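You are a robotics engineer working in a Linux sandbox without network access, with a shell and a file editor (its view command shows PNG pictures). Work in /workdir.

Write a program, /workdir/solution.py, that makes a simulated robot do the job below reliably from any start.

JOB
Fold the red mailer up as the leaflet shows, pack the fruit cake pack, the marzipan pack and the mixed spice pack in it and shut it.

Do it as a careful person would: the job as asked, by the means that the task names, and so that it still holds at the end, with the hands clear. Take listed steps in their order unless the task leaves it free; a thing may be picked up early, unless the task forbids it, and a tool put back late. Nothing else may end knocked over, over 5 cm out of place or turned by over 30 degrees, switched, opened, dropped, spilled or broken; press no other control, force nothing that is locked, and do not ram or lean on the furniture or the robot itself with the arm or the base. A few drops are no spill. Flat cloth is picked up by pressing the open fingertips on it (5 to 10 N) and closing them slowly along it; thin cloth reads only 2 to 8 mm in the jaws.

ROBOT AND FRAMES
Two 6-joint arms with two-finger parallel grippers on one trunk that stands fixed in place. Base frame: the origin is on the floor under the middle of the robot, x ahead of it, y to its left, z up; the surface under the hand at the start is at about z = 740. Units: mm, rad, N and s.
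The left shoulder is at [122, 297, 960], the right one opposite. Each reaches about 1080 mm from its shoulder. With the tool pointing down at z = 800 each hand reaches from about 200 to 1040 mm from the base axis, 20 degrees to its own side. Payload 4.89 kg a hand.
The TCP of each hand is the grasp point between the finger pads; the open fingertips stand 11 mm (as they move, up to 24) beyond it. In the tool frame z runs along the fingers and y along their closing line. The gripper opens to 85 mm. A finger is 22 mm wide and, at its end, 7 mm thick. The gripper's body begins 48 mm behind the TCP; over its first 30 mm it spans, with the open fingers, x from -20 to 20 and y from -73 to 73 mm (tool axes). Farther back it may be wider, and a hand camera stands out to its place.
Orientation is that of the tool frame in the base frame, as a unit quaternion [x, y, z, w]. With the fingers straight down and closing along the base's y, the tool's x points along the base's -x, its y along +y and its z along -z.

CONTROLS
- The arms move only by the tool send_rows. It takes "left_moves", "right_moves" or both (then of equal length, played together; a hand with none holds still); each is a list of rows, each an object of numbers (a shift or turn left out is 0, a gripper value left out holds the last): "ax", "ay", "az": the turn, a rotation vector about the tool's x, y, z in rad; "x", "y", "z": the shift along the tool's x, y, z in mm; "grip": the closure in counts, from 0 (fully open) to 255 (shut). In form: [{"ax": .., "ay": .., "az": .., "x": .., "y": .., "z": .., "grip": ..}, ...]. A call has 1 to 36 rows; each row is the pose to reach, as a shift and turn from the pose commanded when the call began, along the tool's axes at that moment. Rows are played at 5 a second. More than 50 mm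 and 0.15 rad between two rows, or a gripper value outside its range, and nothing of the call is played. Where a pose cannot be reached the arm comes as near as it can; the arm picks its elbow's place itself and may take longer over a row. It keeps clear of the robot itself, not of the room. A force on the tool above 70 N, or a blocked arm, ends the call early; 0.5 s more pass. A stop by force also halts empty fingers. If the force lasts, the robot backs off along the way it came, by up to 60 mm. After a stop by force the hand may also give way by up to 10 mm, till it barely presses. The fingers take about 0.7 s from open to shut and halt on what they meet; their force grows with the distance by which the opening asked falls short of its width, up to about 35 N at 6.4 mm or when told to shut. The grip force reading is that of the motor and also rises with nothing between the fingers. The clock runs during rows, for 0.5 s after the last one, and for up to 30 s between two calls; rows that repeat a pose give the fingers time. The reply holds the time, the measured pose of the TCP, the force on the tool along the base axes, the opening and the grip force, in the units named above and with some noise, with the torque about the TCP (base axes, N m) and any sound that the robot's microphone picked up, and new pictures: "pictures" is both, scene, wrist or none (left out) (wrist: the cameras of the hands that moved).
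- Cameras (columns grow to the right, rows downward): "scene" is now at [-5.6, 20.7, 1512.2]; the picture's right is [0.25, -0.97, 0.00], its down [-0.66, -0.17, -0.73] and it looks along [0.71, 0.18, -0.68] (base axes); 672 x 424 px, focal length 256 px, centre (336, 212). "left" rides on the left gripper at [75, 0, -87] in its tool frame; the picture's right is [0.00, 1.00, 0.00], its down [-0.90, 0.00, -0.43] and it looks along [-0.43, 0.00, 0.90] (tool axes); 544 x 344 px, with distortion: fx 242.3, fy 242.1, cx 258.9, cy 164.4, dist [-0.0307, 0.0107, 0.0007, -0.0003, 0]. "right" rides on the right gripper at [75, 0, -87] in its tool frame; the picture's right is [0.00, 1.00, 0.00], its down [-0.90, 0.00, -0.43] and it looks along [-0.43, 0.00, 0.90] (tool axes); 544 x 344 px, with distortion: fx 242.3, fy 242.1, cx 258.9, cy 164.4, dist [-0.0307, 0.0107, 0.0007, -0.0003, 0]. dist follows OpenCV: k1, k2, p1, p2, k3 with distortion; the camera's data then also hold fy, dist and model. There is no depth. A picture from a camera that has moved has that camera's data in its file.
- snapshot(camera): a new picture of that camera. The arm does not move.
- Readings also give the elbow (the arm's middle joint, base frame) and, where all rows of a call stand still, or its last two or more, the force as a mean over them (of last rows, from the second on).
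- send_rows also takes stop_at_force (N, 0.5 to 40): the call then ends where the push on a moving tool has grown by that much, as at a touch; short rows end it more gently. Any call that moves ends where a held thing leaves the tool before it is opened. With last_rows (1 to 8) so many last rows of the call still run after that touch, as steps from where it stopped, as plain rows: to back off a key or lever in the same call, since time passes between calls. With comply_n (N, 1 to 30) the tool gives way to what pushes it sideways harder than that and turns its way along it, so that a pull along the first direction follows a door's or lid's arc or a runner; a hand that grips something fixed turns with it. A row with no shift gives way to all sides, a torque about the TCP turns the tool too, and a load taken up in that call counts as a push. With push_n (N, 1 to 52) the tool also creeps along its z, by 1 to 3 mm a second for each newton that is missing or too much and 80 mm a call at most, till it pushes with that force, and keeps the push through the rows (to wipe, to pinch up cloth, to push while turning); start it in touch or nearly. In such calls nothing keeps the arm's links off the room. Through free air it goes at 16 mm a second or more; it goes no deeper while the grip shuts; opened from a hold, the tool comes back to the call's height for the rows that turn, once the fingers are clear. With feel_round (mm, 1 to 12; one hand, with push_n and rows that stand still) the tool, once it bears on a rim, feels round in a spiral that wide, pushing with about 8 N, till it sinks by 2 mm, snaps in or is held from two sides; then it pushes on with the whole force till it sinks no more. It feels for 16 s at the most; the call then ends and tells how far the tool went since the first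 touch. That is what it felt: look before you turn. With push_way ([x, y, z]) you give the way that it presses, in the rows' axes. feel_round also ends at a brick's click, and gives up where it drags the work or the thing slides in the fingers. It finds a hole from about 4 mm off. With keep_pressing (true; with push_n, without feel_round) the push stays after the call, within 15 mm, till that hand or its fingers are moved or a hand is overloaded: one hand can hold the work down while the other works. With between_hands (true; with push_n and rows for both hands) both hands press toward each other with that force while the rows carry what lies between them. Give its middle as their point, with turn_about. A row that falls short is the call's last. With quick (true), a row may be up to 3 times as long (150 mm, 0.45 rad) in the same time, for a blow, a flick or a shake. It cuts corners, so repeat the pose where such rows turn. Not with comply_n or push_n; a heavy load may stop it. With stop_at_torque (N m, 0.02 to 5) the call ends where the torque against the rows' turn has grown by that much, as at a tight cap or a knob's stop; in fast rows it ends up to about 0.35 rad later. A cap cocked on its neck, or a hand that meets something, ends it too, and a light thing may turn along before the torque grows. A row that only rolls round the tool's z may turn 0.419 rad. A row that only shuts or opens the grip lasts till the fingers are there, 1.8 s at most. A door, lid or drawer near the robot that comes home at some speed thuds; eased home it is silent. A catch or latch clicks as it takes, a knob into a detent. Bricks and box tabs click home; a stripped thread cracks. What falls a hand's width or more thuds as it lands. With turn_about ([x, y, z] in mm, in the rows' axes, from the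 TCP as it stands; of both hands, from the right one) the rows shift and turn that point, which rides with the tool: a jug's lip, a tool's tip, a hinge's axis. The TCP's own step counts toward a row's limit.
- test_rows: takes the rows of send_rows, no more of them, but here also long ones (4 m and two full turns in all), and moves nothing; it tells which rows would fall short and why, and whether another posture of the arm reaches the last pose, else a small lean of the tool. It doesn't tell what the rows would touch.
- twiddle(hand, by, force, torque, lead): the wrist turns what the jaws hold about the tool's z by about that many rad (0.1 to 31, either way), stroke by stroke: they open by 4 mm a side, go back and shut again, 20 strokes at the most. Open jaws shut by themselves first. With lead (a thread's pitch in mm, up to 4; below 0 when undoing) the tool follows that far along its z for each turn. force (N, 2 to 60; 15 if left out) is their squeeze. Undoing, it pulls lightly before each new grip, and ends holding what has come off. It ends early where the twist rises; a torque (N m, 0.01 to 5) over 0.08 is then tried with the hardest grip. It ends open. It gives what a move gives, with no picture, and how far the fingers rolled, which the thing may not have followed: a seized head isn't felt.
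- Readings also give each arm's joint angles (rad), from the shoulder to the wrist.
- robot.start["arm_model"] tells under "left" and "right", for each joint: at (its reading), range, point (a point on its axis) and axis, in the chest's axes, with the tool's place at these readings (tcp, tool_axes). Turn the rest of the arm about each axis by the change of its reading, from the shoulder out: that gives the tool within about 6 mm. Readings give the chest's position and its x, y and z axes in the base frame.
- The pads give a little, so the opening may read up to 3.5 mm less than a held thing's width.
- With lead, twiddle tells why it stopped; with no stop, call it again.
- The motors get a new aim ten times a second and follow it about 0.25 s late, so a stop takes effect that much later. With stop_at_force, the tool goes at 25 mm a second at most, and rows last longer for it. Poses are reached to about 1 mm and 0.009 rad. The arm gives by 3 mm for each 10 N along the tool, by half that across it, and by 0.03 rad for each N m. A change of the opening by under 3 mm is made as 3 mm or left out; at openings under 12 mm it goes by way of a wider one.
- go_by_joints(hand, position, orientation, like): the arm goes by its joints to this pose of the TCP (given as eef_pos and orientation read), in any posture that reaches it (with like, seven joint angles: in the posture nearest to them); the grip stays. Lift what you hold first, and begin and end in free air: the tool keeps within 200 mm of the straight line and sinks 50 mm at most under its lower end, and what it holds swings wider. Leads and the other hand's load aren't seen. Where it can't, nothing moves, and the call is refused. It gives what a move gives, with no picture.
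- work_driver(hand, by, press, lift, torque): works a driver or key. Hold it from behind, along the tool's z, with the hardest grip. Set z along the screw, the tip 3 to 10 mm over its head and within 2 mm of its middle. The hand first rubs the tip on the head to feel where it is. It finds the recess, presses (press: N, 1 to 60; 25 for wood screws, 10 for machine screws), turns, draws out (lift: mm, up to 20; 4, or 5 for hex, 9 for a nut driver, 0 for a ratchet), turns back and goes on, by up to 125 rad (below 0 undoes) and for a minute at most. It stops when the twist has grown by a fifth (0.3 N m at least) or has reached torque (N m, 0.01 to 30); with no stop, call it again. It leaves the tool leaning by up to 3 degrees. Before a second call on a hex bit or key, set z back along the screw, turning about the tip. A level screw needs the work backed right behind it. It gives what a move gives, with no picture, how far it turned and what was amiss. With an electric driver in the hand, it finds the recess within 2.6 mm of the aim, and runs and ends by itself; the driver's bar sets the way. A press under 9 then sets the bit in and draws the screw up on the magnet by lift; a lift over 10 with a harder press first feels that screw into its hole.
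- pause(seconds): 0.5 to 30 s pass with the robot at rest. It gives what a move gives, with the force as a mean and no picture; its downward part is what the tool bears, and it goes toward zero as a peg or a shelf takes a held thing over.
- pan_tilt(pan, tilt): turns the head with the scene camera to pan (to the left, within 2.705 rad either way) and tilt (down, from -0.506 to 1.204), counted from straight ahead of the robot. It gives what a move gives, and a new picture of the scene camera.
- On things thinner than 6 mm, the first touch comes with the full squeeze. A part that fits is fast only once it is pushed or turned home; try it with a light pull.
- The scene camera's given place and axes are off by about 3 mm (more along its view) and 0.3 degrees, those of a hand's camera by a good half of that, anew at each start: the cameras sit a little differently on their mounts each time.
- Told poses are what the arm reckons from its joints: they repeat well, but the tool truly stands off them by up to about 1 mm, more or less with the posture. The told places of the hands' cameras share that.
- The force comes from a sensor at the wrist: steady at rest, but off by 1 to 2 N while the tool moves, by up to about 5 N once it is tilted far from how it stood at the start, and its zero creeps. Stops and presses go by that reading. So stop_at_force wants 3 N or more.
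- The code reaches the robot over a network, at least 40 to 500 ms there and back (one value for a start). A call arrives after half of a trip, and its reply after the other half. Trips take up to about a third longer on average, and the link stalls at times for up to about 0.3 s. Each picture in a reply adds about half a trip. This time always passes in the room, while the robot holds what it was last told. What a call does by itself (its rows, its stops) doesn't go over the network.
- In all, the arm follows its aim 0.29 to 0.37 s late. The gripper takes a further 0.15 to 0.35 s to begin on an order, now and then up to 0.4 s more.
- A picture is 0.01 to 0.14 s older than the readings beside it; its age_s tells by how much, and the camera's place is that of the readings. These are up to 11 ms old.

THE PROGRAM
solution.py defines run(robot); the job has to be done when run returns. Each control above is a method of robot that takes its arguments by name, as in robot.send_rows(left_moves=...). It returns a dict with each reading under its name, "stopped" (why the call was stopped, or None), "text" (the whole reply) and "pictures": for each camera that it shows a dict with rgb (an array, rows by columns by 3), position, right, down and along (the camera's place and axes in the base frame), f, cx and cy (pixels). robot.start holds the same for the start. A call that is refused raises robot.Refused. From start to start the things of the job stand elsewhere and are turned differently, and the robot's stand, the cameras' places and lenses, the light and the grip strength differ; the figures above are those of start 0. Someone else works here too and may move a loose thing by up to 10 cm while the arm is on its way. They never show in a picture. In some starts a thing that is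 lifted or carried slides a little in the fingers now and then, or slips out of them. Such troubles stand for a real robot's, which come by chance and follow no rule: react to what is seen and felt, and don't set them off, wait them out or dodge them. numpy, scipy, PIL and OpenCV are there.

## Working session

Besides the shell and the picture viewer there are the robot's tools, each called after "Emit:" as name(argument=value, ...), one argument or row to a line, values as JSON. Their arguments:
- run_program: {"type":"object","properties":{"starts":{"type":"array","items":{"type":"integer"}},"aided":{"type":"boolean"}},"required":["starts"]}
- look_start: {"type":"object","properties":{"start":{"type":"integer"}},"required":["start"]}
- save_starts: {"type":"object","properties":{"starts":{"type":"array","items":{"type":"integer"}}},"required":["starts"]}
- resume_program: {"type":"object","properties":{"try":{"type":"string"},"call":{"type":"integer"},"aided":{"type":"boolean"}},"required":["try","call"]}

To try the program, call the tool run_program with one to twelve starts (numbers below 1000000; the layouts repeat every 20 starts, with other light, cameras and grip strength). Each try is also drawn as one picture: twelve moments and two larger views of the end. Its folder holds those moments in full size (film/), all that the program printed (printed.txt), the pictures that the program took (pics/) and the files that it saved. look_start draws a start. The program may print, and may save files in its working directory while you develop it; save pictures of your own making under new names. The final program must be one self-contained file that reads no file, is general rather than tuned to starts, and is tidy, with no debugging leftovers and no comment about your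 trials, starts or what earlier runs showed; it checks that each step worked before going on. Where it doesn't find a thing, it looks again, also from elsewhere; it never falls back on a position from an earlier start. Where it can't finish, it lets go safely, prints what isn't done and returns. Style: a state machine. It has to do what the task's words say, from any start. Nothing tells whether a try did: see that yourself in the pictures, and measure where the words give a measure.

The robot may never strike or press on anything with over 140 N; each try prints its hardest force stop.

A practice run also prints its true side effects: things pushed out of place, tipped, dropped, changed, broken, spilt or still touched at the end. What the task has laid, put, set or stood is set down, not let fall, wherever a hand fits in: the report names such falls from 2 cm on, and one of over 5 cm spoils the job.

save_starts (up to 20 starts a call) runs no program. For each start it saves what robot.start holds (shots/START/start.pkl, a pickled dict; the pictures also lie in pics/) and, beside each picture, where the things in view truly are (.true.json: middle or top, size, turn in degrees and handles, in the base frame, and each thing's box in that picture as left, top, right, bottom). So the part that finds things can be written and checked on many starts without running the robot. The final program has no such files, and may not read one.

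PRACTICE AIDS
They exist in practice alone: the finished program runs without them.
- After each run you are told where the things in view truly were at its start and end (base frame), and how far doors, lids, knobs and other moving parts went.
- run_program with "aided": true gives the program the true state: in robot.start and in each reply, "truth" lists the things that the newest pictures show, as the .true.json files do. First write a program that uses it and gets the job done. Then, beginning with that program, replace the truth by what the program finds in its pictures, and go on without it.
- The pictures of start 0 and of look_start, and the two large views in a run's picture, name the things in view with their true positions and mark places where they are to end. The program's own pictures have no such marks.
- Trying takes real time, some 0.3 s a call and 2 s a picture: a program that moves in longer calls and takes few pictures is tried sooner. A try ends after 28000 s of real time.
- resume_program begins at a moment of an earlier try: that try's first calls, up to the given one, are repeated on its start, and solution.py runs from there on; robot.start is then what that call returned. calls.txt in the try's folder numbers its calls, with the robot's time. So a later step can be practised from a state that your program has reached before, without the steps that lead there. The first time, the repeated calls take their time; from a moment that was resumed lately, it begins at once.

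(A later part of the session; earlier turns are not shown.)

```bash
cd /workdir; cat src/e_pack.py src/f_lid.py dev/dbg.py
```

```text
class Grasp:
    """A way to hold a pack: where the camera points seen from its length, the tilt towards the camera, the height."""

    def __init__(self, camera, tilt, height):
        self.camera, self.tilt, self.height = camera, tilt, height

    def span(self, pack):
        return pack.size[1] if self.camera % 180 == 0 else pack.size[0]

    def pose(self, pack):
        """The pose in which the fingertips, which draw back as they open, stand beside the pack."""
        camera = heading(pack.yaw + self.camera)
        axes = tool(camera, camera, self.tilt)
        height = self.height + FACE * abs(np.sin(np.radians(self.tilt)))
        tips = pack.foot + UP * height - camera * np.tan(np.radians(self.tilt)) * (pack.size[2] - height) / 2
        return Pose(tips + axes[:, 2] * draw_back(self.span(pack)), axes)


def draw_back(width):
    """How far the fingertips stand behind their shut place at this opening."""
    return 57.2 - np.sqrt(57.5 ** 2 - (width / 2 - 5.5) ** 2)


class Packer:
    """The moves that handle the packs."""

    def take(self, hand, pack, grasp):
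        rig, pose, span = self.rig, grasp.pose(pack), grasp.span(pack)
        pose = pose.gripping(counts(span + 30))
        rig.move(hand, *rig.route(hand, pose.moved(UP * 60), pack.foot[2] + 150), pose.moved(UP * 25))
        rig.move(hand, pose, step=15)
        rig.move(hand, pose.gripping(counts(span - 3.5)), dwell=4)
        self.note(f"took {rig.width(hand)}")

    def put(self, hand, pack, grasp, height):
        rig, pose, span = self.rig, grasp.pose(pack), grasp.span(pack)
        rig.move(hand, *rig.route(hand, pose.moved(UP * 12), pose.tip[2] + height), step=30)
        rig.move(hand, pose.moved(UP * 0.5), step=6)
        rig.move(hand, pose.gripping(counts(span + 7)), dwell=3)
        rig.move(hand, pose.moved(UP * 90))


class Closer:
    """The moves that shut the mailer."""

    def steady(self, hand):
        """Presses on the top of a side wall, clear of the lid's way."""
        rig, box, side = self.rig, self.box, side_of(hand)
        out = box.way(side, 0)
        axes = tool(out, out, 25)
        pose = Pose(box.at(side * HALF_LENGTH, -8, WALL_HEIGHT + CARD) + axes[:, 0] * 3, axes, SHUT)
        rig.reach(hand, *rig.route(hand, pose.backed(60), box.centre[2] + 170), pose.backed(6))
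        rig.push(hand, unit(-UP - out * 0.35), 38, keep_pressing=True, dwell=1)

    def hold_floor(self, hand):
        """Presses on the floor of the tray, leaning out over the side wall."""
        rig, box, side = self.rig, self.box, side_of(hand)
        pose = Pose(box.at(-side * 8, -12, CARD + 3), tool(box.way(0, -1), box.way(side, 0), 22), SHUT)
        rig.reach(hand, *rig.route(hand, pose.backed(90), box.centre[2] + 190), pose.backed(15), pose.moved(UP * 4))
        rig.push(hand, -UP, 32, keep_pressing=True, dwell=1)

    def fork(self, hand, wide, path):
        """Slips the fingers over a flap, and takes it through the poses with a little play."""
        rig = self.rig
        rig.reach(hand, *rig.route(hand, wide.backed(55), wide.tip[2] + 70))
        rig.move(hand, wide, step=25)
        rig.move(hand, wide.towards(path[0], 0.5).gripping(counts(28)), *[path[0].gripping(counts(14))] * 2, path[0],
                 dwell=3, step=15, loose=True)
        self.fine(hand, path[1:], step=20, swing=0.11, loose=True)
        rig.wait(3.0)
        self.note("over")
        back = len(path) // 2
        rig.move(hand, *path[-2:back - 1:-1], loose=True)
        wide = path[back].gripping(counts(36))
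        rig.reach(hand, wide, wide, wide, wide.backed(55), loose=True)

    def swing_wing(self, hand):
        """Swings a wing of the lid to just past square."""
        box, side, wing = self.box, side_of(hand), f"{hand} lid wing"
        path = []
        for angle in np.linspace(0, 110, 9):
            stage = box.folded({"back wall": 90, "lid": -10, wing: angle})
            across, along = stage.frame(wing)[0].T[:2]
            fingers, camera = (side * across * np.cos(a) + along * np.sin(a) for a in np.radians((215, -55)))
            path.append(Pose(stage.point(wing, side * 103, 184), aiming(fingers, camera), counts(6)))
        self.fork(hand, Pose(box.point(wing, side * 103, 188), path[0].axes, counts(55)), path)

    def squeeze_wing(self, hand):
        """Squeezes a wing against the lid, so that it springs back nearly to square."""
        rig, box, side = self.rig, self.box, side_of(hand)
        path = []
        for u, front, opening, give in SQUEEZE_PATH:
            stage = box.folded({"lid": box.folds["lid"] + give})
            along, ahead = box.folded({"back wall": 90, "lid": -12}).frame("lid")[0].T[1:]
            fingers = turn(ahead, side * 25) @ box.way(-side, 0)
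            tip = stage.point("lid", side * u, 178) + ahead * (front - opening / 2) + fingers * draw_back(opening)
            path.append(Pose(tip, aiming(fingers, -along), counts(opening)))
        rig.reach(hand, path[0].backed(20), path[0])
        self.fine(hand, path[1:], step=9, loose=True)
        rig.wait(4.0)
        self.note(f"over {rig.width(hand)}")
        wide = path[-1].gripping(counts(66))
        rig.reach(hand, wide, wide, wide.backed(90), step=25, loose=True)

    def fold_tuck(self, hand):
        """Swings the tuck flap forwards, pushing the lid back meanwhile."""
        box, side = self.box, side_of(hand)
        rest, path = box.folds["lid"] + box.folds["back wall"] - 90, []
        for pitch in np.linspace(0, 84, 9):
            lid = rest + (-32 - rest) * pitch / 84
            stage = box.folded({"back wall": 90, "lid": lid, "tuck flap": pitch - lid})
            axes = turn(box.way(1, 0), pitch) @ tool(box.way(side, 0))
            path.append(Pose(stage.point("tuck flap", side * 46, 250), axes, counts(6)))
        self.fork(hand, Pose(box.point("tuck flap", side * 46, 257), path[0].axes, counts(60)), path)

    def astride(self, hand, rear, front):
        """Pose with the fingertips at two points, one before the other."""
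        y = unit(front - rear)
        x = self.box.way(side_of(hand), 0)
        z = np.cross(x, y)
        z *= -np.sign(z[2])
        opening = np.linalg.norm(front - rear)
        return Pose((rear + front) / 2 + z * draw_back(opening), np.column_stack([x, np.cross(z, x), z]), counts(opening))

    def close_lid(self, hand):
        """Brings the lid down with one finger while the other steers the tuck flap in behind the front wall."""
        rig, box, u = self.rig, self.box, -side_of(hand) * 18
        rest, ahead = box.folds["tuck flap"], box.way(0, -1)

        def outside(lid, name, v, gap=0.0, tuck=0.0):
            stage = box.folded({"lid": lid, "tuck flap": tuck})
            return stage.point(name, u, v) - stage.frame(name)[0][:, 2] * (CARD / 2 + gap)

        def wide(lid, rise):
            rear = outside(lid, "lid", 215)
            return self.astride(hand, rear, rear + arc(80, ahead, rise))

        path = [wide(*stage) for stage in ((box.folds["lid"] - 12, 14), (8, 10), (20, 22), (30, 30))]
        for lid, tuck, v, gap in ((40, rest, 265, 12), (47, rest + 4, 265, 1), (50, 80, 265, 0), (52, 97, 265, 0),
                                  (55, 114, 263, 0), (62, 114, 259, 0), (67, 113, 254, 0), (73, 107, 250, 0)):
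            path.append(self.astride(hand, outside(lid, "lid", 210, 1), outside(lid, "tuck flap", v, gap, tuck)))
        rig.reach(hand, *rig.route(hand, path[0].moved(UP * 60), box.centre[2] + 260))
        self.fine(hand, path, step=12, swing=0.1, loose=True)
        self.note("in")
        rear = [outside(lid, "lid", 212) for lid in (75, 78, 84, 90)]
        self.fine(hand, [self.astride(hand, point, point + arc(opening, ahead, rise))
                         for point, opening, rise in zip(rear, (44, 50, 50, 50), (-20, -5, 0, 0))], step=5, loose=True)
        rig.wait(3.0)
        self.note("deeper")
        rig.reach(hand, rig.aim[hand].moved(UP * 50), loose=True)

    def press_lid(self, hand):
        rig, box = self.rig, self.box
        pose = Pose(box.at(0, -38, WALL_HEIGHT + 10), tool(box.way(side_of(hand), 0)), SHUT)
        rig.reach(hand, *[pose.moved(UP * 70)] * 3)
        rig.move(hand, pose, step=8)
        rig.push(hand, -UP, 16, dwell=8)
        self.note("pressed")
        rig.reach(hand, pose.moved(UP * 90))


SQUEEZE_PATH = ((122, 26, 56, 0), (100, 26, 56, 1), (88, 28, 56, 2), (74, 30, 54, 2), (63, 29, 40, 4), (52, 18.5, 21, 5))


class Dev(Folder,Packer,Closer):
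    def __init__(s,robot):
        s.rig=Rig(robot); s.robot=robot; s.box=Mailer((0,0,740),0); s.packs={}; s.see(); np.set_printoptions(precision=1,suppress=True)
    def truth(s): return {t['name']:t for t in s.rig.reply['truth']}
    def see(s):
        T=s.truth()
        if 'red mailer' in T:
            m=T['red mailer']; s.box=s.box.placed(vec(*m['centre'][:2],740),m['yaw'])
        s.box=s.box.folded({k[11:]:t['now'] for k,t in T.items() if 'now' in t and 'mailer' in k})
        for n in PACK_SIZES:
            if n in T: s.packs[n]=Pack(n,vec(*T[n]['centre'])-UP*PACK_SIZES[n][2]/2,T[n]['yaw'])
    def park(s,name,x,y):
        for k in range(2):
            p=s.packs[name]
            g=min((Grasp(c,0,5) for c in(0,180)),key=lambda g:np.cos(np.radians(p.yaw+g.camera)))
            s.rig.move('left',*s.rig.route('left',g.pose(p).moved(UP*(150-60*k)),900)); s.see()
        p=s.packs[name]; s.take('left',p,g); s.put('left',Pack(name,(x,y,740),180-g.camera),g,35); s.see()
    def note(s,tag):
        if type(s.robot).__name__=='Sim': return s.robot.note(tag)
        r=s.rig.reply; T=s.truth(); m=T.get('red mailer',{})
        an=' '.join(f"{k[11:].replace('left ','L').replace('right ','R').replace(' wall','').replace('wall ','').replace(' ','').replace('ontear','e').replace('ackear','e')}={t['now']:.0f}" for k,t in sorted(T.items()) if abs(t.get('now',0)-s.last.get(k,0))>1.5 and 'now' in t and not s.last.update({k:t['now']}))
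        ex=[l[:110] for l in r['text'].split('\n') if not l.startswith(('left_','right_','chest','head','time_s','left joints','right joints','stops so'))]
        pl=f"{[round(x) for x in m.get('centre',[])]} {m.get('yaw')} {m.get('tilt') or ''}"; pl,s.pl=('' if pl==getattr(s,'pl','') else pl),pl
        print(f"[{tag}] {r['time_s']:.0f}",pl,an,'F',s.rig.force('left').round().astype(int),s.rig.force('right').round().astype(int),ex or '')
    FINE=False; last={}
    def fine(s,hand,path,**kw):
        if not s.FINE: return s.rig.move(hand,*path,**kw)
        for i,p in enumerate(path): s.rig.move(hand,p,**kw); s.note(f'.{i}')
```

```bash
cd /workdir; for f in e16 e25 e26 e28 e29 e30; do echo "## $f"; cat dev/$f.py; done; cat dev/mk.sh; cat dev/loc.py; cat dev/v1.py; cat dev/p.sh dev/f.sh; ls dev runs
```

```text
## e16
def run(robot):
    j=Dev(robot); rig=j.rig
    j.fold_front_wall(); rig.move('right',Pose((520,-250,1000),leaning(vec(0,-1,0),30))); j.see(); j.note('front')
    if j.box.folds['front wall']<70: return
    W=vec(690,160,740)
    print(j.carry('left',W,165)); j.see(); j.stand_back('left','right'); j.see(); j.note('moved')
    j.fold_back_wall('right'); j.see(); j.stand_back('right'); j.see(); j.note('back')
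    if j.box.folds['back wall']<70: return
    print(j.carry('left',W,FRONT_FACING)); j.see(); j.stand_back('left','right'); j.see(); j.note('moved')
## e25
def run(robot):
    j=Dev(robot); rig=j.rig; W=vec(690,160,740)
    j.box=j.box.placed(W,165); j.stand_back('left'); j.see(); j.note('0')
    j.carry('left',W,165); j.see(); j.crease_back_wall('right'); j.see(); j.note('creased')
    if j.box.folds['back wall']<30: return
    j.fold_back_wall('right'); j.see(); j.stand_back('right'); j.see(); j.note('back')
    if j.box.folds['back wall']<70: return
    print(j.carry('left',W,FRONT_FACING)); j.leave_front_wall('left'); j.see(); j.stand_back('left','right'); j.see(); j.note('moved')
    j.hold('left',j.holding('left',j.box,-22,-3),20)
    j.fold_ear('right','back'); j.see(); j.fold_ear('right','front'); j.let_go('left')
    j.hold('right',j.holding('right',j.box,22,-3,35),25); j.see()
    j.fold_ear('left','back'); j.fold_ear('left','front'); j.see(); j.note('ears')
    j.raise_side('left'); j.let_go('right'); j.see()
    j.hold('left',j.holding('left',j.box,-22,-3,35),25)
    j.raise_side('right'); j.note('x'); j.see()
    j.let_go('left'); j.see(); j.note('free')
    j.hold_by_ear('left'); j.pull_ear('left'); j.see(); j.tap_front_wall('right'); j.see(); j.note('tapped')
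    j.roll_side('right'); j.note('x')
    j.release('left',28); j.see(); j.note('rel')
    j.roll_side('left'); j.note('x'); j.release('left',36); j.release('right',36)
    j.stand_back('left','right'); j.note('x')
    rig.play({h:[rig.aim[h]] for h in HANDS},pictures='both')
## e26
def run(robot):
    j=Dev(robot); rig=j.rig; j.see(); j.note('free')
    j.square_walls('left'); j.see()
    j.roll_side('right'); j.note('x')
    rig.reach('left',rig.aim['left'].moved(UP*80)); j.see(); j.note('rel')
    j.roll_side('left'); j.note('x'); j.release('left',50); j.release('right',50)
    j.stand_back('left','right'); j.note('x')
    rig.play({h:[rig.aim[h]] for h in HANDS},pictures='both')
## e28
def run(robot):
    j=Dev(robot); rig=j.rig; j.see()
    rig.push('right', -UP, 15, rig.aim['right'].gripping(SHUT), keep_pressing=True, dwell=3, loose=True)
    rig.reach('left',rig.aim['left'].moved(UP*80),loose=True); j.see(); j.note('rel')
    print(j.roll_side('left')); j.note('x'); j.release('left',36); j.release('right',36); j.note('x')
    j.stand_back('left','right'); j.note('x')
    rig.play({h:[rig.aim[h]] for h in HANDS},pictures='both')
## e29
def run(robot):
    j=Dev(robot); rig=j.rig; j.see(); j.note('a')
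    for h in ('right','left'):
        j.hold_floor(other(h)); j.see(); j.swing_wing(h); j.note('x'); j.see(); j.squeeze_wing(h); j.note('x'); j.see()
        if h=='left': j.fold_tuck('left'); j.note('x'); j.see()
        j.stand_back(h); j.let_go(other(h)); j.see()
    j.stand_back('left','right'); j.see(); j.note('free')
    rig.play({h:[rig.aim[h]] for h in HANDS},pictures='both')
    if min(j.box.folds[k] for k in('left lid wing','right lid wing'))<72 or j.box.folds['tuck flap']<45: return
    j.FINE=True
    j.steady('right'); j.see(); j.note('steady')
    j.close_lid('left'); j.note('x'); j.let_go('right'); j.press_lid('left'); j.note('end'); rig.wait(20); j.note('later')
    j.stand_back('left','right')
    rig.play({h:[rig.aim[h]] for h in HANDS},pictures='both')
## e30
def run(robot):
    j=Dev(robot); rig=j.rig; j.box=j.box.folded({'lid':-27,'back wall':90,'front wall':90,'tuck flap':64,'left lid wing':84}); j.see(); j.note('a')
    for h in ('right',):
        j.hold_floor(other(h)); j.see(); j.swing_wing(h); j.note('x'); j.see(); j.squeeze_wing(h); j.note('x'); j.see()
        j.stand_back(h); j.let_go(other(h)); j.see()
    j.stand_back('left','right'); j.see(); j.note('free')
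    rig.play({h:[rig.aim[h]] for h in HANDS},pictures='both')
    if min(j.box.folds[k] for k in('left lid wing','right lid wing'))<72 or j.box.folds['tuck flap']<45: return
    j.FINE=True
    j.steady('right'); j.see(); j.note('steady')
    j.close_lid('left'); j.note('x'); j.let_go('right'); j.press_lid('left'); j.note('end'); rig.wait(20); j.note('later')
    j.stand_back('left','right')
    rig.play({h:[rig.aim[h]] for h in HANDS},pictures='both')
#!/bin/bash
# mk.sh file... : solution.py = sources + dev hooks + the given dev files
cd /workdir; cat src/*.py dev/dbg.py "$@" > solution.py
import sys,time,glob; sys.path.insert(0,'/workdir/dev')
from sim import Sim
for _f in sorted(glob.glob('/workdir/src/*.py'))+['/workdir/dev/dbg.py']: exec(compile(open(_f).read(),_f,'exec'))
exec(open('dev/loc.py').read()); import json,pickle
np.set_printoptions(precision=1,suppress=True); ims=[]
for s in range(20):
    T={}
    for c in('scene','left','right'):
        for t in json.load(open(f'shots/{s}/pics/000_{c}.true.json'))['things']: T[t['name']]=t
    st=pickle.load(open(f'shots/{s}/start.pkl','rb')); t0=time.time()
    V=[View(p) for p in st['pictures'].values()]; tb=Table(V,740.); b,q=find_blank(V,740.); t1=time.time()
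    m=T['red mailer']; out=f"{s} {b.centre[:2]-m['centre'][:2]} {wrap(b.yaw-m['yaw']):.1f} q{q:.2f}"
    im=np.dstack([tb.top*120,(tb.clear==0)*255,footprint([c for c,_ in b.sheets()])*255]).astype('u1')
    for n in PACK_SIZES:
        p=find_pack(V,n,740.,(tb.inside>0)&(tb.clear>0))
        out+=f" | {p.foot[:2]-T[n]['centre'][:2]} {wrap(p.yaw-T[n]['yaw'],180):.0f}" if p and n in T else ' | none'
        if p: im[footprint([c for c,_ in p.sheets()])>0]=255
    print(out,f'{t1-t0:.1f} {time.time()-t1:.1f}s'); ims.append(cv2.resize(im[::-1,::-1],None,fx=.8,fy=.8))
cv2.imwrite('v1.png',np.vstack([np.hstack(ims[i:i+5]) for i in range(0,20,5)]))
#!/bin/bash
d=$(ls -d /workdir/runs/* | tail -1); echo $d; grep -v '^STOP stopped in' $d/printed.txt | cut -c1-${1:-260}
sed 's/[LR]\(frontear\|backear\|outer\|top\|inner\)=[0-9]* //g; s/{.left.: 0.0, .right.: 0.0}//' | cut -c1-280
dev:
aid.py
base.py
c1.py
dbg.py
e1.py
e10.py
e11.py
e12.py
e13.py
e14.py
e15.py
e16.py
e17.py
e18.py
e19.py
e2.py
e20.py
e21.py
e22.py
e23.py
e24.py
e25.py
e26.py
e27.py
e28.py
e29.py
e3.py
e30.py
e4.py
e5.py
e6.py
e7.py
e8.py
e9.py
f.sh
kin.py
loc.py
mk.sh
mont.py
old_lid.py
p.sh
plans.py
sim.py
t0.py
t1.py
t2.py
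t3.py
t4.py
t5.py
t6.py
t7.py
t8.py
t9.py
v1.py
vis.py
w1.py

runs:
002_start1
003_start3
004_start12
005_start12
006_start12
007_start12
008_start12
009_start12
010_start12
011_start12
012_start3
013_start9
014_start9
015_start9
016_start9
017_start9
018_start9
019_start9
020_start9
021_start9
022_start9
023_start9
024_start9
025_start9
026_start9
027_start9
028_start9
029_start9
030_start9
031_start9
032_start9
033_start9
034_start9
035_start9
036_start9
037_start9
038_start9
039_start9
040_start9
041_start9
042_start9
043_start9
044_start9
045_start9
046_start9
```

```bash
cd /workdir; cat dev/sim.py
```

```text
"""Rough offline model of the cell, for designing motions."""
import numpy as np, mujoco, cv2, pickle, copy
from scipy.spatial.transform import Rotation as Rot
from scipy.spatial import ConvexHull
unit=lambda v: np.asarray(v,float)/np.linalg.norm(v)
exec(open('/workdir/dev/kin.py').read())
sym=lambda P:P+[(-u,v) for u,v in P[::-1]]
PAN={'base':(None,None,None,0,sym([(93.4,-58.9),(93.4,58.9)])),
 'front wall':('base',(0,-58.9),(-1,0),180,sym([(90,-116.2),(90,-58.9)])),
 'back wall':('base',(0,58.9),(1,0),180,sym([(90,58.9),(90,117)])),
 'lid':('back wall',(0,117),(1,0),164,sym([(82,117),(82,231.6)])),
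 'tuck flap':('lid',(0,231.6),(1,0),152,sym([(76,231.6),(76,268),(71,279),(60,283.5)]))}
for n,s in(('right',1),('left',-1)):
    m=lambda P:[(s*u,v) for u,v in P]
    PAN[n+' front ear']=('front wall',(s*90,0),(0,-s),52,m([(90,-62),(141,-62),(143.5,-64.5),(143.5,-98.5),(119,-112),(90,-114.2)]))
    PAN[n+' back ear']=('back wall',(s*90,0),(0,-s),52,m([(90,62),(141,62),(143.5,64.5),(143.5,99),(119,112.5),(90,115)]))
    PAN[n+' outer wall']=('base',(s*93.4,0),(0,-s),119,m([(93.4,-60),(151.5,-60),(151.5,60),(93.4,60)]))
    PAN[n+' wall top']=(n+' outer wall',(s*151.5,0),(0,-s),112,m([(151.5,-56),(158.2,-56),(158.2,56),(151.5,56)]))
    PAN[n+' inner wall']=(n+' wall top',(s*158.2,0),(0,-s),112,m([(158.2,-55.7),(212.7,-53),(212.7,53),(158.2,55.7)]))
    PAN[n+' lid wing']=('lid',(s*82,0),(0,-s),105,m([(82,120),(94,124),(108,136),(120,152),(129.5,168),(129.5,208),(82,225)]))
PACKS={'fruit cake pack':((96,44,30),.08,(230,220,190)),'marzipan pack':((72,34,18),.04,(220,190,40)),'mixed spice pack':((56,36,20),.02,(30,130,60))}
def f(v,k=1e-3): return ' '.join(f'{x*k:.6g}' for x in np.ravel(v))
def prism(P,ax,a,b):
    return np.array([np.insert(np.array(p,float),ax,t) for p in P for t in(a,b)])
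def circ(r,n=12,c=(0,0)): return [(c[0]+r*np.cos(t),c[1]+r*np.sin(t)) for t in np.arange(n)*2*np.pi/n]
def bar(a,b,r): return circ(r,8,a)+circ(r,8,b)
class Sim:
    class Refused(Exception): pass
    def __init__(s,start=12,pos=(690,20),yaw=-90,edge=600,packs=None,rest=None,ratio=1.,table=None):
        s.args=dict(start=start,pos=pos,yaw=yaw,edge=edge,packs=packs,rest=rest,ratio=ratio,table=table)
        st=pickle.load(open(f'/workdir/shots/{start}/start.pkl','rb')); s.st=st; s.ratio=ratio
        s.arm={h:Arm(st['arm_model'][h],np.array(st['chest position'])) for h in('left','right')}
        s.q={h:s.arm[h].q0.copy() for h in s.arm}; s.verts={}; s.col={}; meshes=[]
        def geom(name,V,col,cls,mass=None):
            s.verts[name]=np.array(V,float); s.col[name]=col; meshes.append(f'<mesh name="{name}" vertex="{f(V)}"/>')
            return f'<geom name="{name}" type="mesh" mesh="{name}" class="{cls}"'+(f' mass="{mass}"' if mass else '')+'/>'
        def panel(n):
            par,pv,ax,L,P=PAN[n]; V=prism(P,2,-1.5,1.5); area=ConvexHull(P).volume
            x=f'<body name="{n}">' if par else f'<body name="{n}" pos="{f([*pos,741.5])}" euler="0 0 {np.radians(yaw)}"><freejoint name="base"/>'
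            if par: x+=f'<joint name="{n}" pos="{f([*pv,0])}" axis="{ax[0]} {ax[1]} 0" damping="{L*2e-5}" armature="3e-5"/>'
            x+=geom(n,V,(190,40,40) if par else (150,30,30),'card',area*5e-7)
            if not par: x+=''.join(f'<geom name="foot{i}{k}" type="sphere" size=".0016" pos="{f([i*90,k*56,0])}" mass="1e-5" friction=".45" priority="2" solref=".008 1" contype="0" conaffinity="8"/>' for i in(-1,1) for k in(-1,1))
            return x+''.join(panel(k) for k in PAN if PAN[k][0]==n)+'</body>'
        body=panel('base'); eq=act=exc=''
        for n in('left','right'):
            exc+=f'<exclude body1="{n} outer wall" body2="{n} inner wall"/>'
        for h in('left','right'):
            p=st[h+'_eef_pos']; c=(90,110,200) if h=='left' else (90,170,110); cl='g'+h[0]
            body+=f'<body name="{h}_m" mocap="true" pos="{f(p)}" quat="0 0 1 0"><site name="{h}_m"/></body>'
            body+=f'<body name="{h}" pos="{f(p)}" quat="0 0 1 0" gravcomp="1"><joint name="{h}" type="free"/><site name="{h}"/><inertial pos="0 0 0" mass="1.5" diaginertia=".01 .01 .01"/>'
            body+=geom(h+'_palm',prism([(-28,-49),(28,-49),(42,-80),(38,-98),(-38,-98),(-42,-80)],0,-19,19),c,cl)
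            body+=geom(h+'_can',prism(circ(38),2,-95,-215),c,cl)+geom(h+'_plug',prism([(-33,-22),(-54,-22),(-54,22),(-33,22)],2,-80,-125),c,cl)
            body+=geom(h+'_cam',prism([(63,-93),(83,-82),(100,-104),(78,-116)],1,-22,22),c,cl)+geom(h+'_stalk',prism(bar((36,-120),(70,-103),5),1,-10,10),c,cl)
            for k in(1,-1):
                n=f'{h}{k}'; m=lambda P:[(k*y,z) for y,z in P]; I='<inertial pos="0 0 0" mass=".02" diaginertia="1e-5 1e-5 1e-5"/>'
                body+=f'<body name="{n}a" gravcomp="1">{I}<joint name="{n}a" pos="{f([0,k*13.2,-78])}" axis="{k} 0 0" armature=".002" damping=".3"/>'
                body+=geom(n+'_link',prism(m(bar((13.2,-78),(38,-48.5),6)),0,-19,19),c,cl)+geom(n+'_link2',prism(m(bar((38,-48.5),(50.2,-34),5.5)),0,-14.5,14.5),c,cl)
                body+=f'<body name="{n}f" gravcomp="1">{I}<joint name="{n}f" pos="{f([0,k*50.2,-34])}" axis="{k} 0 0" armature=".002"/>'
                body+=geom(n+'_pad',prism(m([(42.5,-27),(49.4,-27),(49.4,10.5),(42.5,10.5)]),0,-11,11),(200,200,200),cl)
                body+=geom(n+'_back',prism(m([(49,-28),(55.5,-28),(54,4),(49,4)]),0,-8,8),c,cl)
                body+=geom(n+'_heel',prism(m([(46,-28),(56,-26),(70,-34),(74,-41),(68,-46),(48,-38)]),0,-13,13),c,cl)+'</body></body>'
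                body+=f'<body name="{n}b" gravcomp="1">{I}<joint name="{n}b" pos="{f([0,k*30.6,-84])}" axis="{k} 0 0" armature=".002"/>'
                body+=geom(n+'_coupler',prism(m(bar((62.1,-88),(67.8,-40.3),6)),0,-8,8),c,cl)+geom(n+'_driver',prism(m(bar((30.6,-84),(62,-82),8)),0,-12,12),c,cl)+'</body>'
                eq+=f'<joint joint1="{n}f" joint2="{n}a" polycoef="0 -1 0 0 0" solref=".004 1" solimp=".99 .999 .001"/><joint joint1="{n}b" joint2="{n}a" solref=".004 1" solimp=".99 .999 .001"/>'
            body+='</body>'; eq+=f'<joint joint1="{h}1a" joint2="{h}-1a" solref=".004 1" solimp=".99 .999 .001"/>'
            for g,k,d in(('1 0 0 0 0 0',4000,130),('0 1 0 0 0 0',4000,130),('0 0 1 0 0 0',2400,100),('0 0 0 1 0 0',33,1),('0 0 0 0 1 0',33,1),('0 0 0 0 0 1',33,1)):
                act+=f'<position site="{h}" refsite="{h}_m" gear="{g}" kp="{k}" kv="{d}"/>'
            act+=f'<position name="{h}" joint="{h}1a" kp="60" forcerange="-3.8 3.8"/>'
        for n,(x,y,a) in (packs or {}).items():
            sz,ms,c=PACKS[n]; V=prism([(i*sz[0]/2,j*sz[1]/2) for i,j in((1,1),(1,-1),(-1,-1),(-1,1))],2,-sz[2]/2,sz[2]/2)
            body+=f'<body name="{n}" pos="{f([x,y,740+sz[2]/2])}" euler="0 0 {np.radians(a)}"><freejoint/>{geom(n,V,c,"pack",ms)}</body>'
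        s.packs=list(packs or {})
        tc,ta=table or ((edge+350,310),0); s.table=(tc,ta)
        xml=f'''<mujoco><compiler angle="radian"/><option timestep=".002" integrator="implicitfast" cone="elliptic" impratio="30"/>
<default><geom solref=".006 1" solimp=".95 .99 .001" friction=".7"/><default class="card"><geom priority="2" solref=".008 1" friction=".45" contype="1" conaffinity="15"/></default>
<default class="pack"><geom contype="1" conaffinity="15"/></default>
<default class="gl"><geom contype="2" conaffinity="13"/></default><default class="gr"><geom contype="4" conaffinity="11"/></default></default>
<asset>{''.join(meshes)}</asset><worldbody><geom name="table" type="box" pos="{f([*tc,725])}" euler="0 0 {np.radians(ta)}" size=".35 .61 .015" contype="8" conaffinity="7"/>{body}</worldbody>
<contact>{exc}</contact><equality>{eq}</equality><actuator>{act}</actuator></mujoco>'''
        s.m=mujoco.MjModel.from_xml_string(xml); s.d=mujoco.MjData(s.m)
        s.cr=[n for n in PAN if n!='base']; s.jid=np.array([s.m.joint(n).id for n in s.cr]); s.qa=s.m.jnt_qposadr[s.jid]
        s.My=np.array([PAN[n][3]*.9e-3 for n in s.cr]); s.rest=np.radians([(rest or {}).get(n,0.) for n in s.cr]); s.top=np.abs(s.rest)/.6
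        s.d.qpos[s.qa]=s.rest; s.held=np.zeros(len(s.cr)); s.click={}
        s.cmd={h:(np.array(st[h+'_eef_pos']),np.diag([-1.,1,-1])) for h in s.arm}; s.g={h:0. for h in s.arm}; s.gnow=dict(s.g)
        s.hull={}
        for n,V in s.verts.items():
            H=ConvexHull(V); F={}
            for sx,e in zip(H.simplices,H.equations): F.setdefault(tuple(np.round(e,3)),set()).update(sx)
            s.hull[n]=[]
            for e,ids in F.items():
                P=V[list(ids)]; c=P.mean(0); a=unit(P[0]-c); b=np.cross(e[:3],a); s.hull[n].append((P[np.argsort(np.arctan2((P-c)@b,(P-c)@a))],np.array(e[:3])))
        s.frames=[]; s.touch={}; s.minel={h:9 for h in s.arm}; s.warn=set(); s.fmax=0
        mujoco.mj_forward(s.m,s.d); s.creases(); s.start=s.reply()
    def save(s,fn): pickle.dump((s.args,{k:getattr(s,k) for k in('q','rest','top','held','click','cmd','g','gnow')},{k:getattr(s.d,k).copy() for k in('qpos','qvel','ctrl','mocap_pos','mocap_quat')},s.d.time),open(fn,'wb'))
    @staticmethod
    def load(fn):
        a,x,d,t=pickle.load(open(fn,'rb')); s=Sim(**a); s.__dict__.update(x); s.d.time=t
        for k,v in d.items(): getattr(s.d,k)[:]=v
        s.creases(); mujoco.mj_forward(s.m,s.d); s.start=s.reply(); return s
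    def creases(s,dt=.02):
        q=s.d.qpos[s.qa]; s.top=np.maximum(s.top,np.abs(q)); span=np.maximum(np.radians(17),np.radians(10.5)+.38*s.top)/s.ratio
        s.rest=np.clip(s.rest,q-span,q+span); lim=span*.92
        s.rest+=(np.clip(s.rest,q-lim,q+lim)-s.rest)*dt/2.5
        k=s.My/.162*(.29-.07*np.minimum(1,s.top/1.75))/span; r=s.rest.copy()
        for n in('left','right'):
            i=[s.cr.index(n+x) for x in(' outer wall',' wall top',' inner wall')]
            if np.degrees(q[i[1]]+q[i[2]])>177 and abs(np.degrees(q[i].sum())-270)<8 and n not in s.click: s.click[n]=s.d.time
            if n in s.click: r[i]=np.pi/2; k[i]=2
        s.m.jnt_stiffness[s.jid]=k; s.m.qpos_spring[s.qa]=r
    def pose(s,n): b=s.d.body(n); return b.xpos*1e3,b.xmat.reshape(3,3).copy()
    def force(s,h):
        F=np.zeros(3); w=np.zeros(6); root=s.m.body(h).id
        for i,c in enumerate(s.d.contact):
            r=[s.m.body_rootid[s.m.geom_bodyid[g]]==root for g in(c.geom1,c.geom2)]
            if r[0]!=r[1]:
                mujoco.mj_contactForce(s.m,s.d,i,w); F+=c.frame.reshape(3,3).T@w[:3]*(1 if r[1] else -1)
                k=(s.m.geom(c.geom1).name,s.m.geom(c.geom2).name); k=k if r[0] else k[::-1]
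                if w[0]>.2: k=(k[0][0]+'_'+k[0].split('_')[1],k[1]); s.touch[k]=max(s.touch.get(k,0),w[0])
        s.fmax=max(s.fmax,np.linalg.norm(F)); return F
    def tick(s):
        for i,h in enumerate(('left','right')):
            p,R=s.cmd[h]; s.d.mocap_pos[i]=p/1e3; s.d.mocap_quat[i]=np.roll(Rot.from_matrix(R).as_quat(),1)
            s.gnow[h]+=np.clip(s.g[h]-s.gnow[h],-7,7); y=(85*(1-s.gnow[h]/255)-(6 if s.gnow[h]>=255 else 0))/2-5.5
            s.d.ctrl[7*i+6]=np.arcsin(37/57.5)-np.arcsin(y/57.5)
        s.creases(); mujoco.mj_step(s.m,s.d,10)
    def width(s,h): return 2*(57.5*np.sin(np.arcsin(37/57.5)-s.d.joint(h+'1a').qpos[0])+5.5)
    def reply(s,stopped=None,text=''):
        r=dict(time_s=round(s.d.time,1),stopped=stopped,text=text,pictures={},arm_model=s.st['arm_model']); r['chest position']=s.st['chest position']
        for h in s.arm:
            p,R=s.pose(h); r[h+'_eef_pos']=p.round(1).tolist(); r[h+'_orientation']=Rot.from_matrix(R).as_quat().tolist(); r[h+'_ft_force']=s.force(h).round(1).tolist()
            r[h+'_gripper_width']=round(s.width(h),1); r[h+'_joint angles']=np.insert(s.q[h],2,0).tolist(); r[h+'_finger_force']=0
        T=[]
        for n in['base']+s.packs:
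            p,R=s.pose(n); T.append(dict(name='red mailer' if n=='base' else n,centre=p.round(1).tolist(),yaw=round(np.degrees(np.arctan2(R[1,0],R[0,0])),1),tilt=round(np.degrees(np.arccos(min(1,R[2,2])))),size=(PACKS.get(n) or [0])[0]))
        T+=[dict(name='red mailer '+n,now=round(float(np.degrees(a)),1)) for n,a in zip(s.cr,s.d.qpos[s.qa])]; r['truth']=T
        return r
    def links(s,h):
        p,R,P,X=s.arm[h].fk(s.q[h]); n=X[1]*(1 if (P[1]-P[0])@X[1]>0 else -1)
        return [(P[1],P[2]+n*138,58),(P[2],P[3],45),(P[3]-n*30,P[4],42),(P[4]-unit(P[5]-P[4])*45,P[5],42),(P[5]-R[:,2]*55,p-R[:,2]*200,42)]
    def check(s):
        L={h:s.links(h)+[(s.cmd[h][0]-s.cmd[h][1][:,2]*200,s.cmd[h][0]-s.cmd[h][1][:,2]*110,40)] for h in s.arm}; t=np.linspace(0,1,9)[:,None]
        for i,(a,b,r) in enumerate(L['left']):
            for j,(c,d,q) in enumerate(L['right']):
                if np.linalg.norm((a+t*(b-a))[:,None]-(c+t*(d-c))[None],axis=-1).min()<r+q+15: s.warn.add(f'arms near {i}-{j}')
        for h in L:
            for i,(a,b,r) in enumerate(L[h][1:]):
                if min(a[2],b[2])-r<750: s.warn.add(f'{h} link {i+1} low')
    def pause(s,seconds):
        for _ in range(int(seconds/.02)): s.tick()
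        return s.reply()
    def send_rows(s,left_moves=None,right_moves=None,pictures=None,stop_at_force=None,push_n=None,push_way=(0,0,1),**kw):
        mv={h:r for h,r in(('left',left_moves),('right',right_moves)) if r}; c0=dict(s.cmd); F0={h:s.force(h) for h in mv}; stop=None; text=''; off=np.zeros(3)
        if push_n:
            push_n*=.85; ph=next(iter(mv)); way=c0[ph][1]@unit(push_way); Ff=-s.force(ph)@way
            for k in range(300):
                Ff+=(-s.force(ph)@way-Ff)*.3
                if Ff>.6*push_n: break
                off+=way*np.clip(push_n-Ff,-10,10)*.02*1.5; s.cmd[ph]=(c0[ph][0]+off,c0[ph][1]); s.tick()
        for i in range(len(next(iter(mv.values())))):
            a=dict(s.cmd); b={}; n=10
            for h in mv:
                r=mv[h][i]; p,R=c0[h]; b[h]=(p+off+R@[r.get(k,0) for k in'xyz'],R@Rot.from_rotvec([r.get(k,0) for k in('ax','ay','az')]).as_matrix())
                s.g[h]=r.get('grip',s.g[h]); s.q[h],e=s.arm[h].ik(*b[h],s.q[h]); s.minel[h]=min(s.minel[h],s.q[h][2])
                if e>1: s.warn.add(f'{h} UNREACHABLE q={s.q[h].round(1)[[2,4,5]]}')
                if stop_at_force: n=max(n,int(np.linalg.norm(b[h][0]-a[h][0])/.5))
            s.check(); w={h:Rot.from_matrix(a[h][1].T@b[h][1]).as_rotvec() for h in mv}
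            for k in range(1,n+1):
                for h in mv: s.cmd[h]=(a[h][0]+(b[h][0]-a[h][0])*k/n,a[h][1]@Rot.from_rotvec(w[h]*k/n).as_matrix())
                if push_n:
                    Ff+=(-s.force(ph)@way-Ff)*.3; d=way*np.clip(push_n-Ff,-10,10)*.02*1.5; off+=d
                    a[ph]=(a[ph][0]+d,a[ph][1]); b[ph]=(b[ph][0]+d,b[ph][1])
                s.tick()
                if stop_at_force or k%3==0:
                    F={h:s.force(h) for h in s.arm}
                    if any(np.linalg.norm(F[h])>70 for h in F): stop='force above 70 N'
                    if stop_at_force and any(np.linalg.norm(F[h]-F0[h])>stop_at_force for h in mv): stop='stopped in row: the force on the tool changed by as much as was asked'
                if stop: break
            if stop:
                for h in s.arm: s.cmd[h]=(s.pose(h)[0]+(s.cmd[h][0]-s.pose(h)[0])*.3,s.cmd[h][1])
                break
            if getattr(s,'film',0) and i%s.film==s.film-1: s.shot()
        for _ in range(25):
            if push_n and not stop: Ff+=(-s.force(ph)@way-Ff)*.3; s.cmd[ph]=(s.cmd[ph][0]+way*np.clip(push_n-Ff,-10,10)*.02*1.5,s.cmd[ph][1])
            s.tick()
        if stop and '70' in stop and getattr(s,'strict',1): s.note('CRASH'); s.sheet('v2.png',[(0,1,-.2),(1,0,-.2),(0,0,-1)],cols=4,last=4,scale=.5); raise SystemExit
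        return s.reply(stop,text)
    def polys(s):
        out=[]
        for n,H in s.hull.items():
            b=s.m.geom_bodyid[s.m.geom(n).id]; p=s.d.xpos[b]*1e3; R=s.d.xmat[b].reshape(3,3)
            out+=[(P@R.T+p,R@N,s.col[n]) for P,N in H]
        return out
    def shot(s,tag=''): s.frames.append((s.polys(),s.pose('base'),f'{s.d.time:.1f} {tag}'))
    def render(s,fr,view,W=320,H=250,scale=.8,centre=(0,0,60)):
        polys,(c,Rb),tag=fr; yaw=np.arctan2(Rb[1,0],Rb[0,0]); M=Rot.from_euler('z',yaw).as_matrix()
        z=M@unit(view); x=unit(np.cross(z,[0,0,1])) if abs(z[2])<.99 else M[:,0]; y=np.cross(z,x); C=np.array([x,y,z]); o=np.r_[c[:2],740]+M@np.array(centre,float)
        im=np.full((H,W,3),245,'u1'); zb=np.full((H,W),1e9); Y,X=np.mgrid[:H,:W]
        tc,ta=s.table; T=Rot.from_euler('z',ta,degrees=True).apply([[-350,-610,0],[350,-610,0],[350,610,0],[-350,610,0]])+[*tc,740]
        px=lambda Q:Q[:,:2]*scale+[W/2,H/2]
        cv2.fillPoly(im,[px((T-o)@C.T).astype('i4')],(225,205,170))
        for P,N,col in polys:
            n=C@N
            if n[2]>-.01: continue
            Q=(P-o)@C.T; q=px(Q); x0,y0=np.maximum(q.min(0).astype(int)-1,0); x1,y1=np.minimum(q.max(0).astype(int)+2,[W,H])
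            if x1<=x0 or y1<=y0: continue
            mk=np.zeros((y1-y0,x1-x0),'u1'); pp=[((q-[x0,y0])*16).astype('i4')]; cv2.fillPoly(mk,pp,1,8,4); cv2.polylines(mk,pp,True,2,1,8,4)
            D=np.clip((n@Q[0]-n[0]*(X[y0:y1,x0:x1]-W/2)/scale-n[1]*(Y[y0:y1,x0:x1]-H/2)/scale)/n[2],Q[:,2].min(),Q[:,2].max())
            ok=(mk>0)&(D<zb[y0:y1,x0:x1]); zb[y0:y1,x0:x1][ok]=D[ok]; sh=.75+.35*abs(N@unit([.3,.5,1]))
            im[y0:y1,x0:x1][ok]=np.clip(np.array(col)*sh,0,255); im[y0:y1,x0:x1][ok&(mk==2)]=np.array(col)*.4
        cv2.putText(im,tag,(3,12),0,.4,(0,0,0)); cv2.rectangle(im,(0,0),(W-1,H-1),(0,0,0)); return im
    def sheet(s,fn,views,cols=5,last=15,**kw):
        fr=s.frames[-4:] if last==4 else s.frames if len(s.frames)<=last else [s.frames[int(i)] for i in np.linspace(0,len(s.frames)-1,last)]
        ims=[np.vstack([s.render(x,v,**kw) for v in views]) for x in fr]; ims+=[ims[0]*0]*(-len(ims)%cols)
        cv2.imwrite(fn,np.vstack([np.hstack(ims[i:i+cols]) for i in range(0,len(ims),cols)])[...,::-1])
    def note(s,tag,shot=True):
        r=s.reply(); m=r['truth'][0]
        an={n.replace('left ','L').replace('right ','R').replace(' wall','').replace('wall ','').replace(' ',''):round(float(np.degrees(a))) for n,a in zip(s.cr,s.d.qpos[s.qa]) if abs(a)>.03}
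        print(f"[{tag}] t={r['time_s']}",m['centre'],m['yaw'],f"tilt{m['tilt']}",' '.join(f'{k}={v}' for k,v in an.items()),'|',' '.join(f'{a}>{b.replace("left ","L").replace("right ","R").replace(" ","")}:{v:.0f}' for (a,b),v in s.touch.items()),f'| Fmax {s.fmax:.0f} elbow {min(s.minel.values()):.2f}',sorted(s.warn)[:3] or '',s.click or '')
        s.touch={}; s.warn=set(); s.minel={h:9 for h in s.arm}; s.fmax=0
        if shot: s.shot(tag)
```

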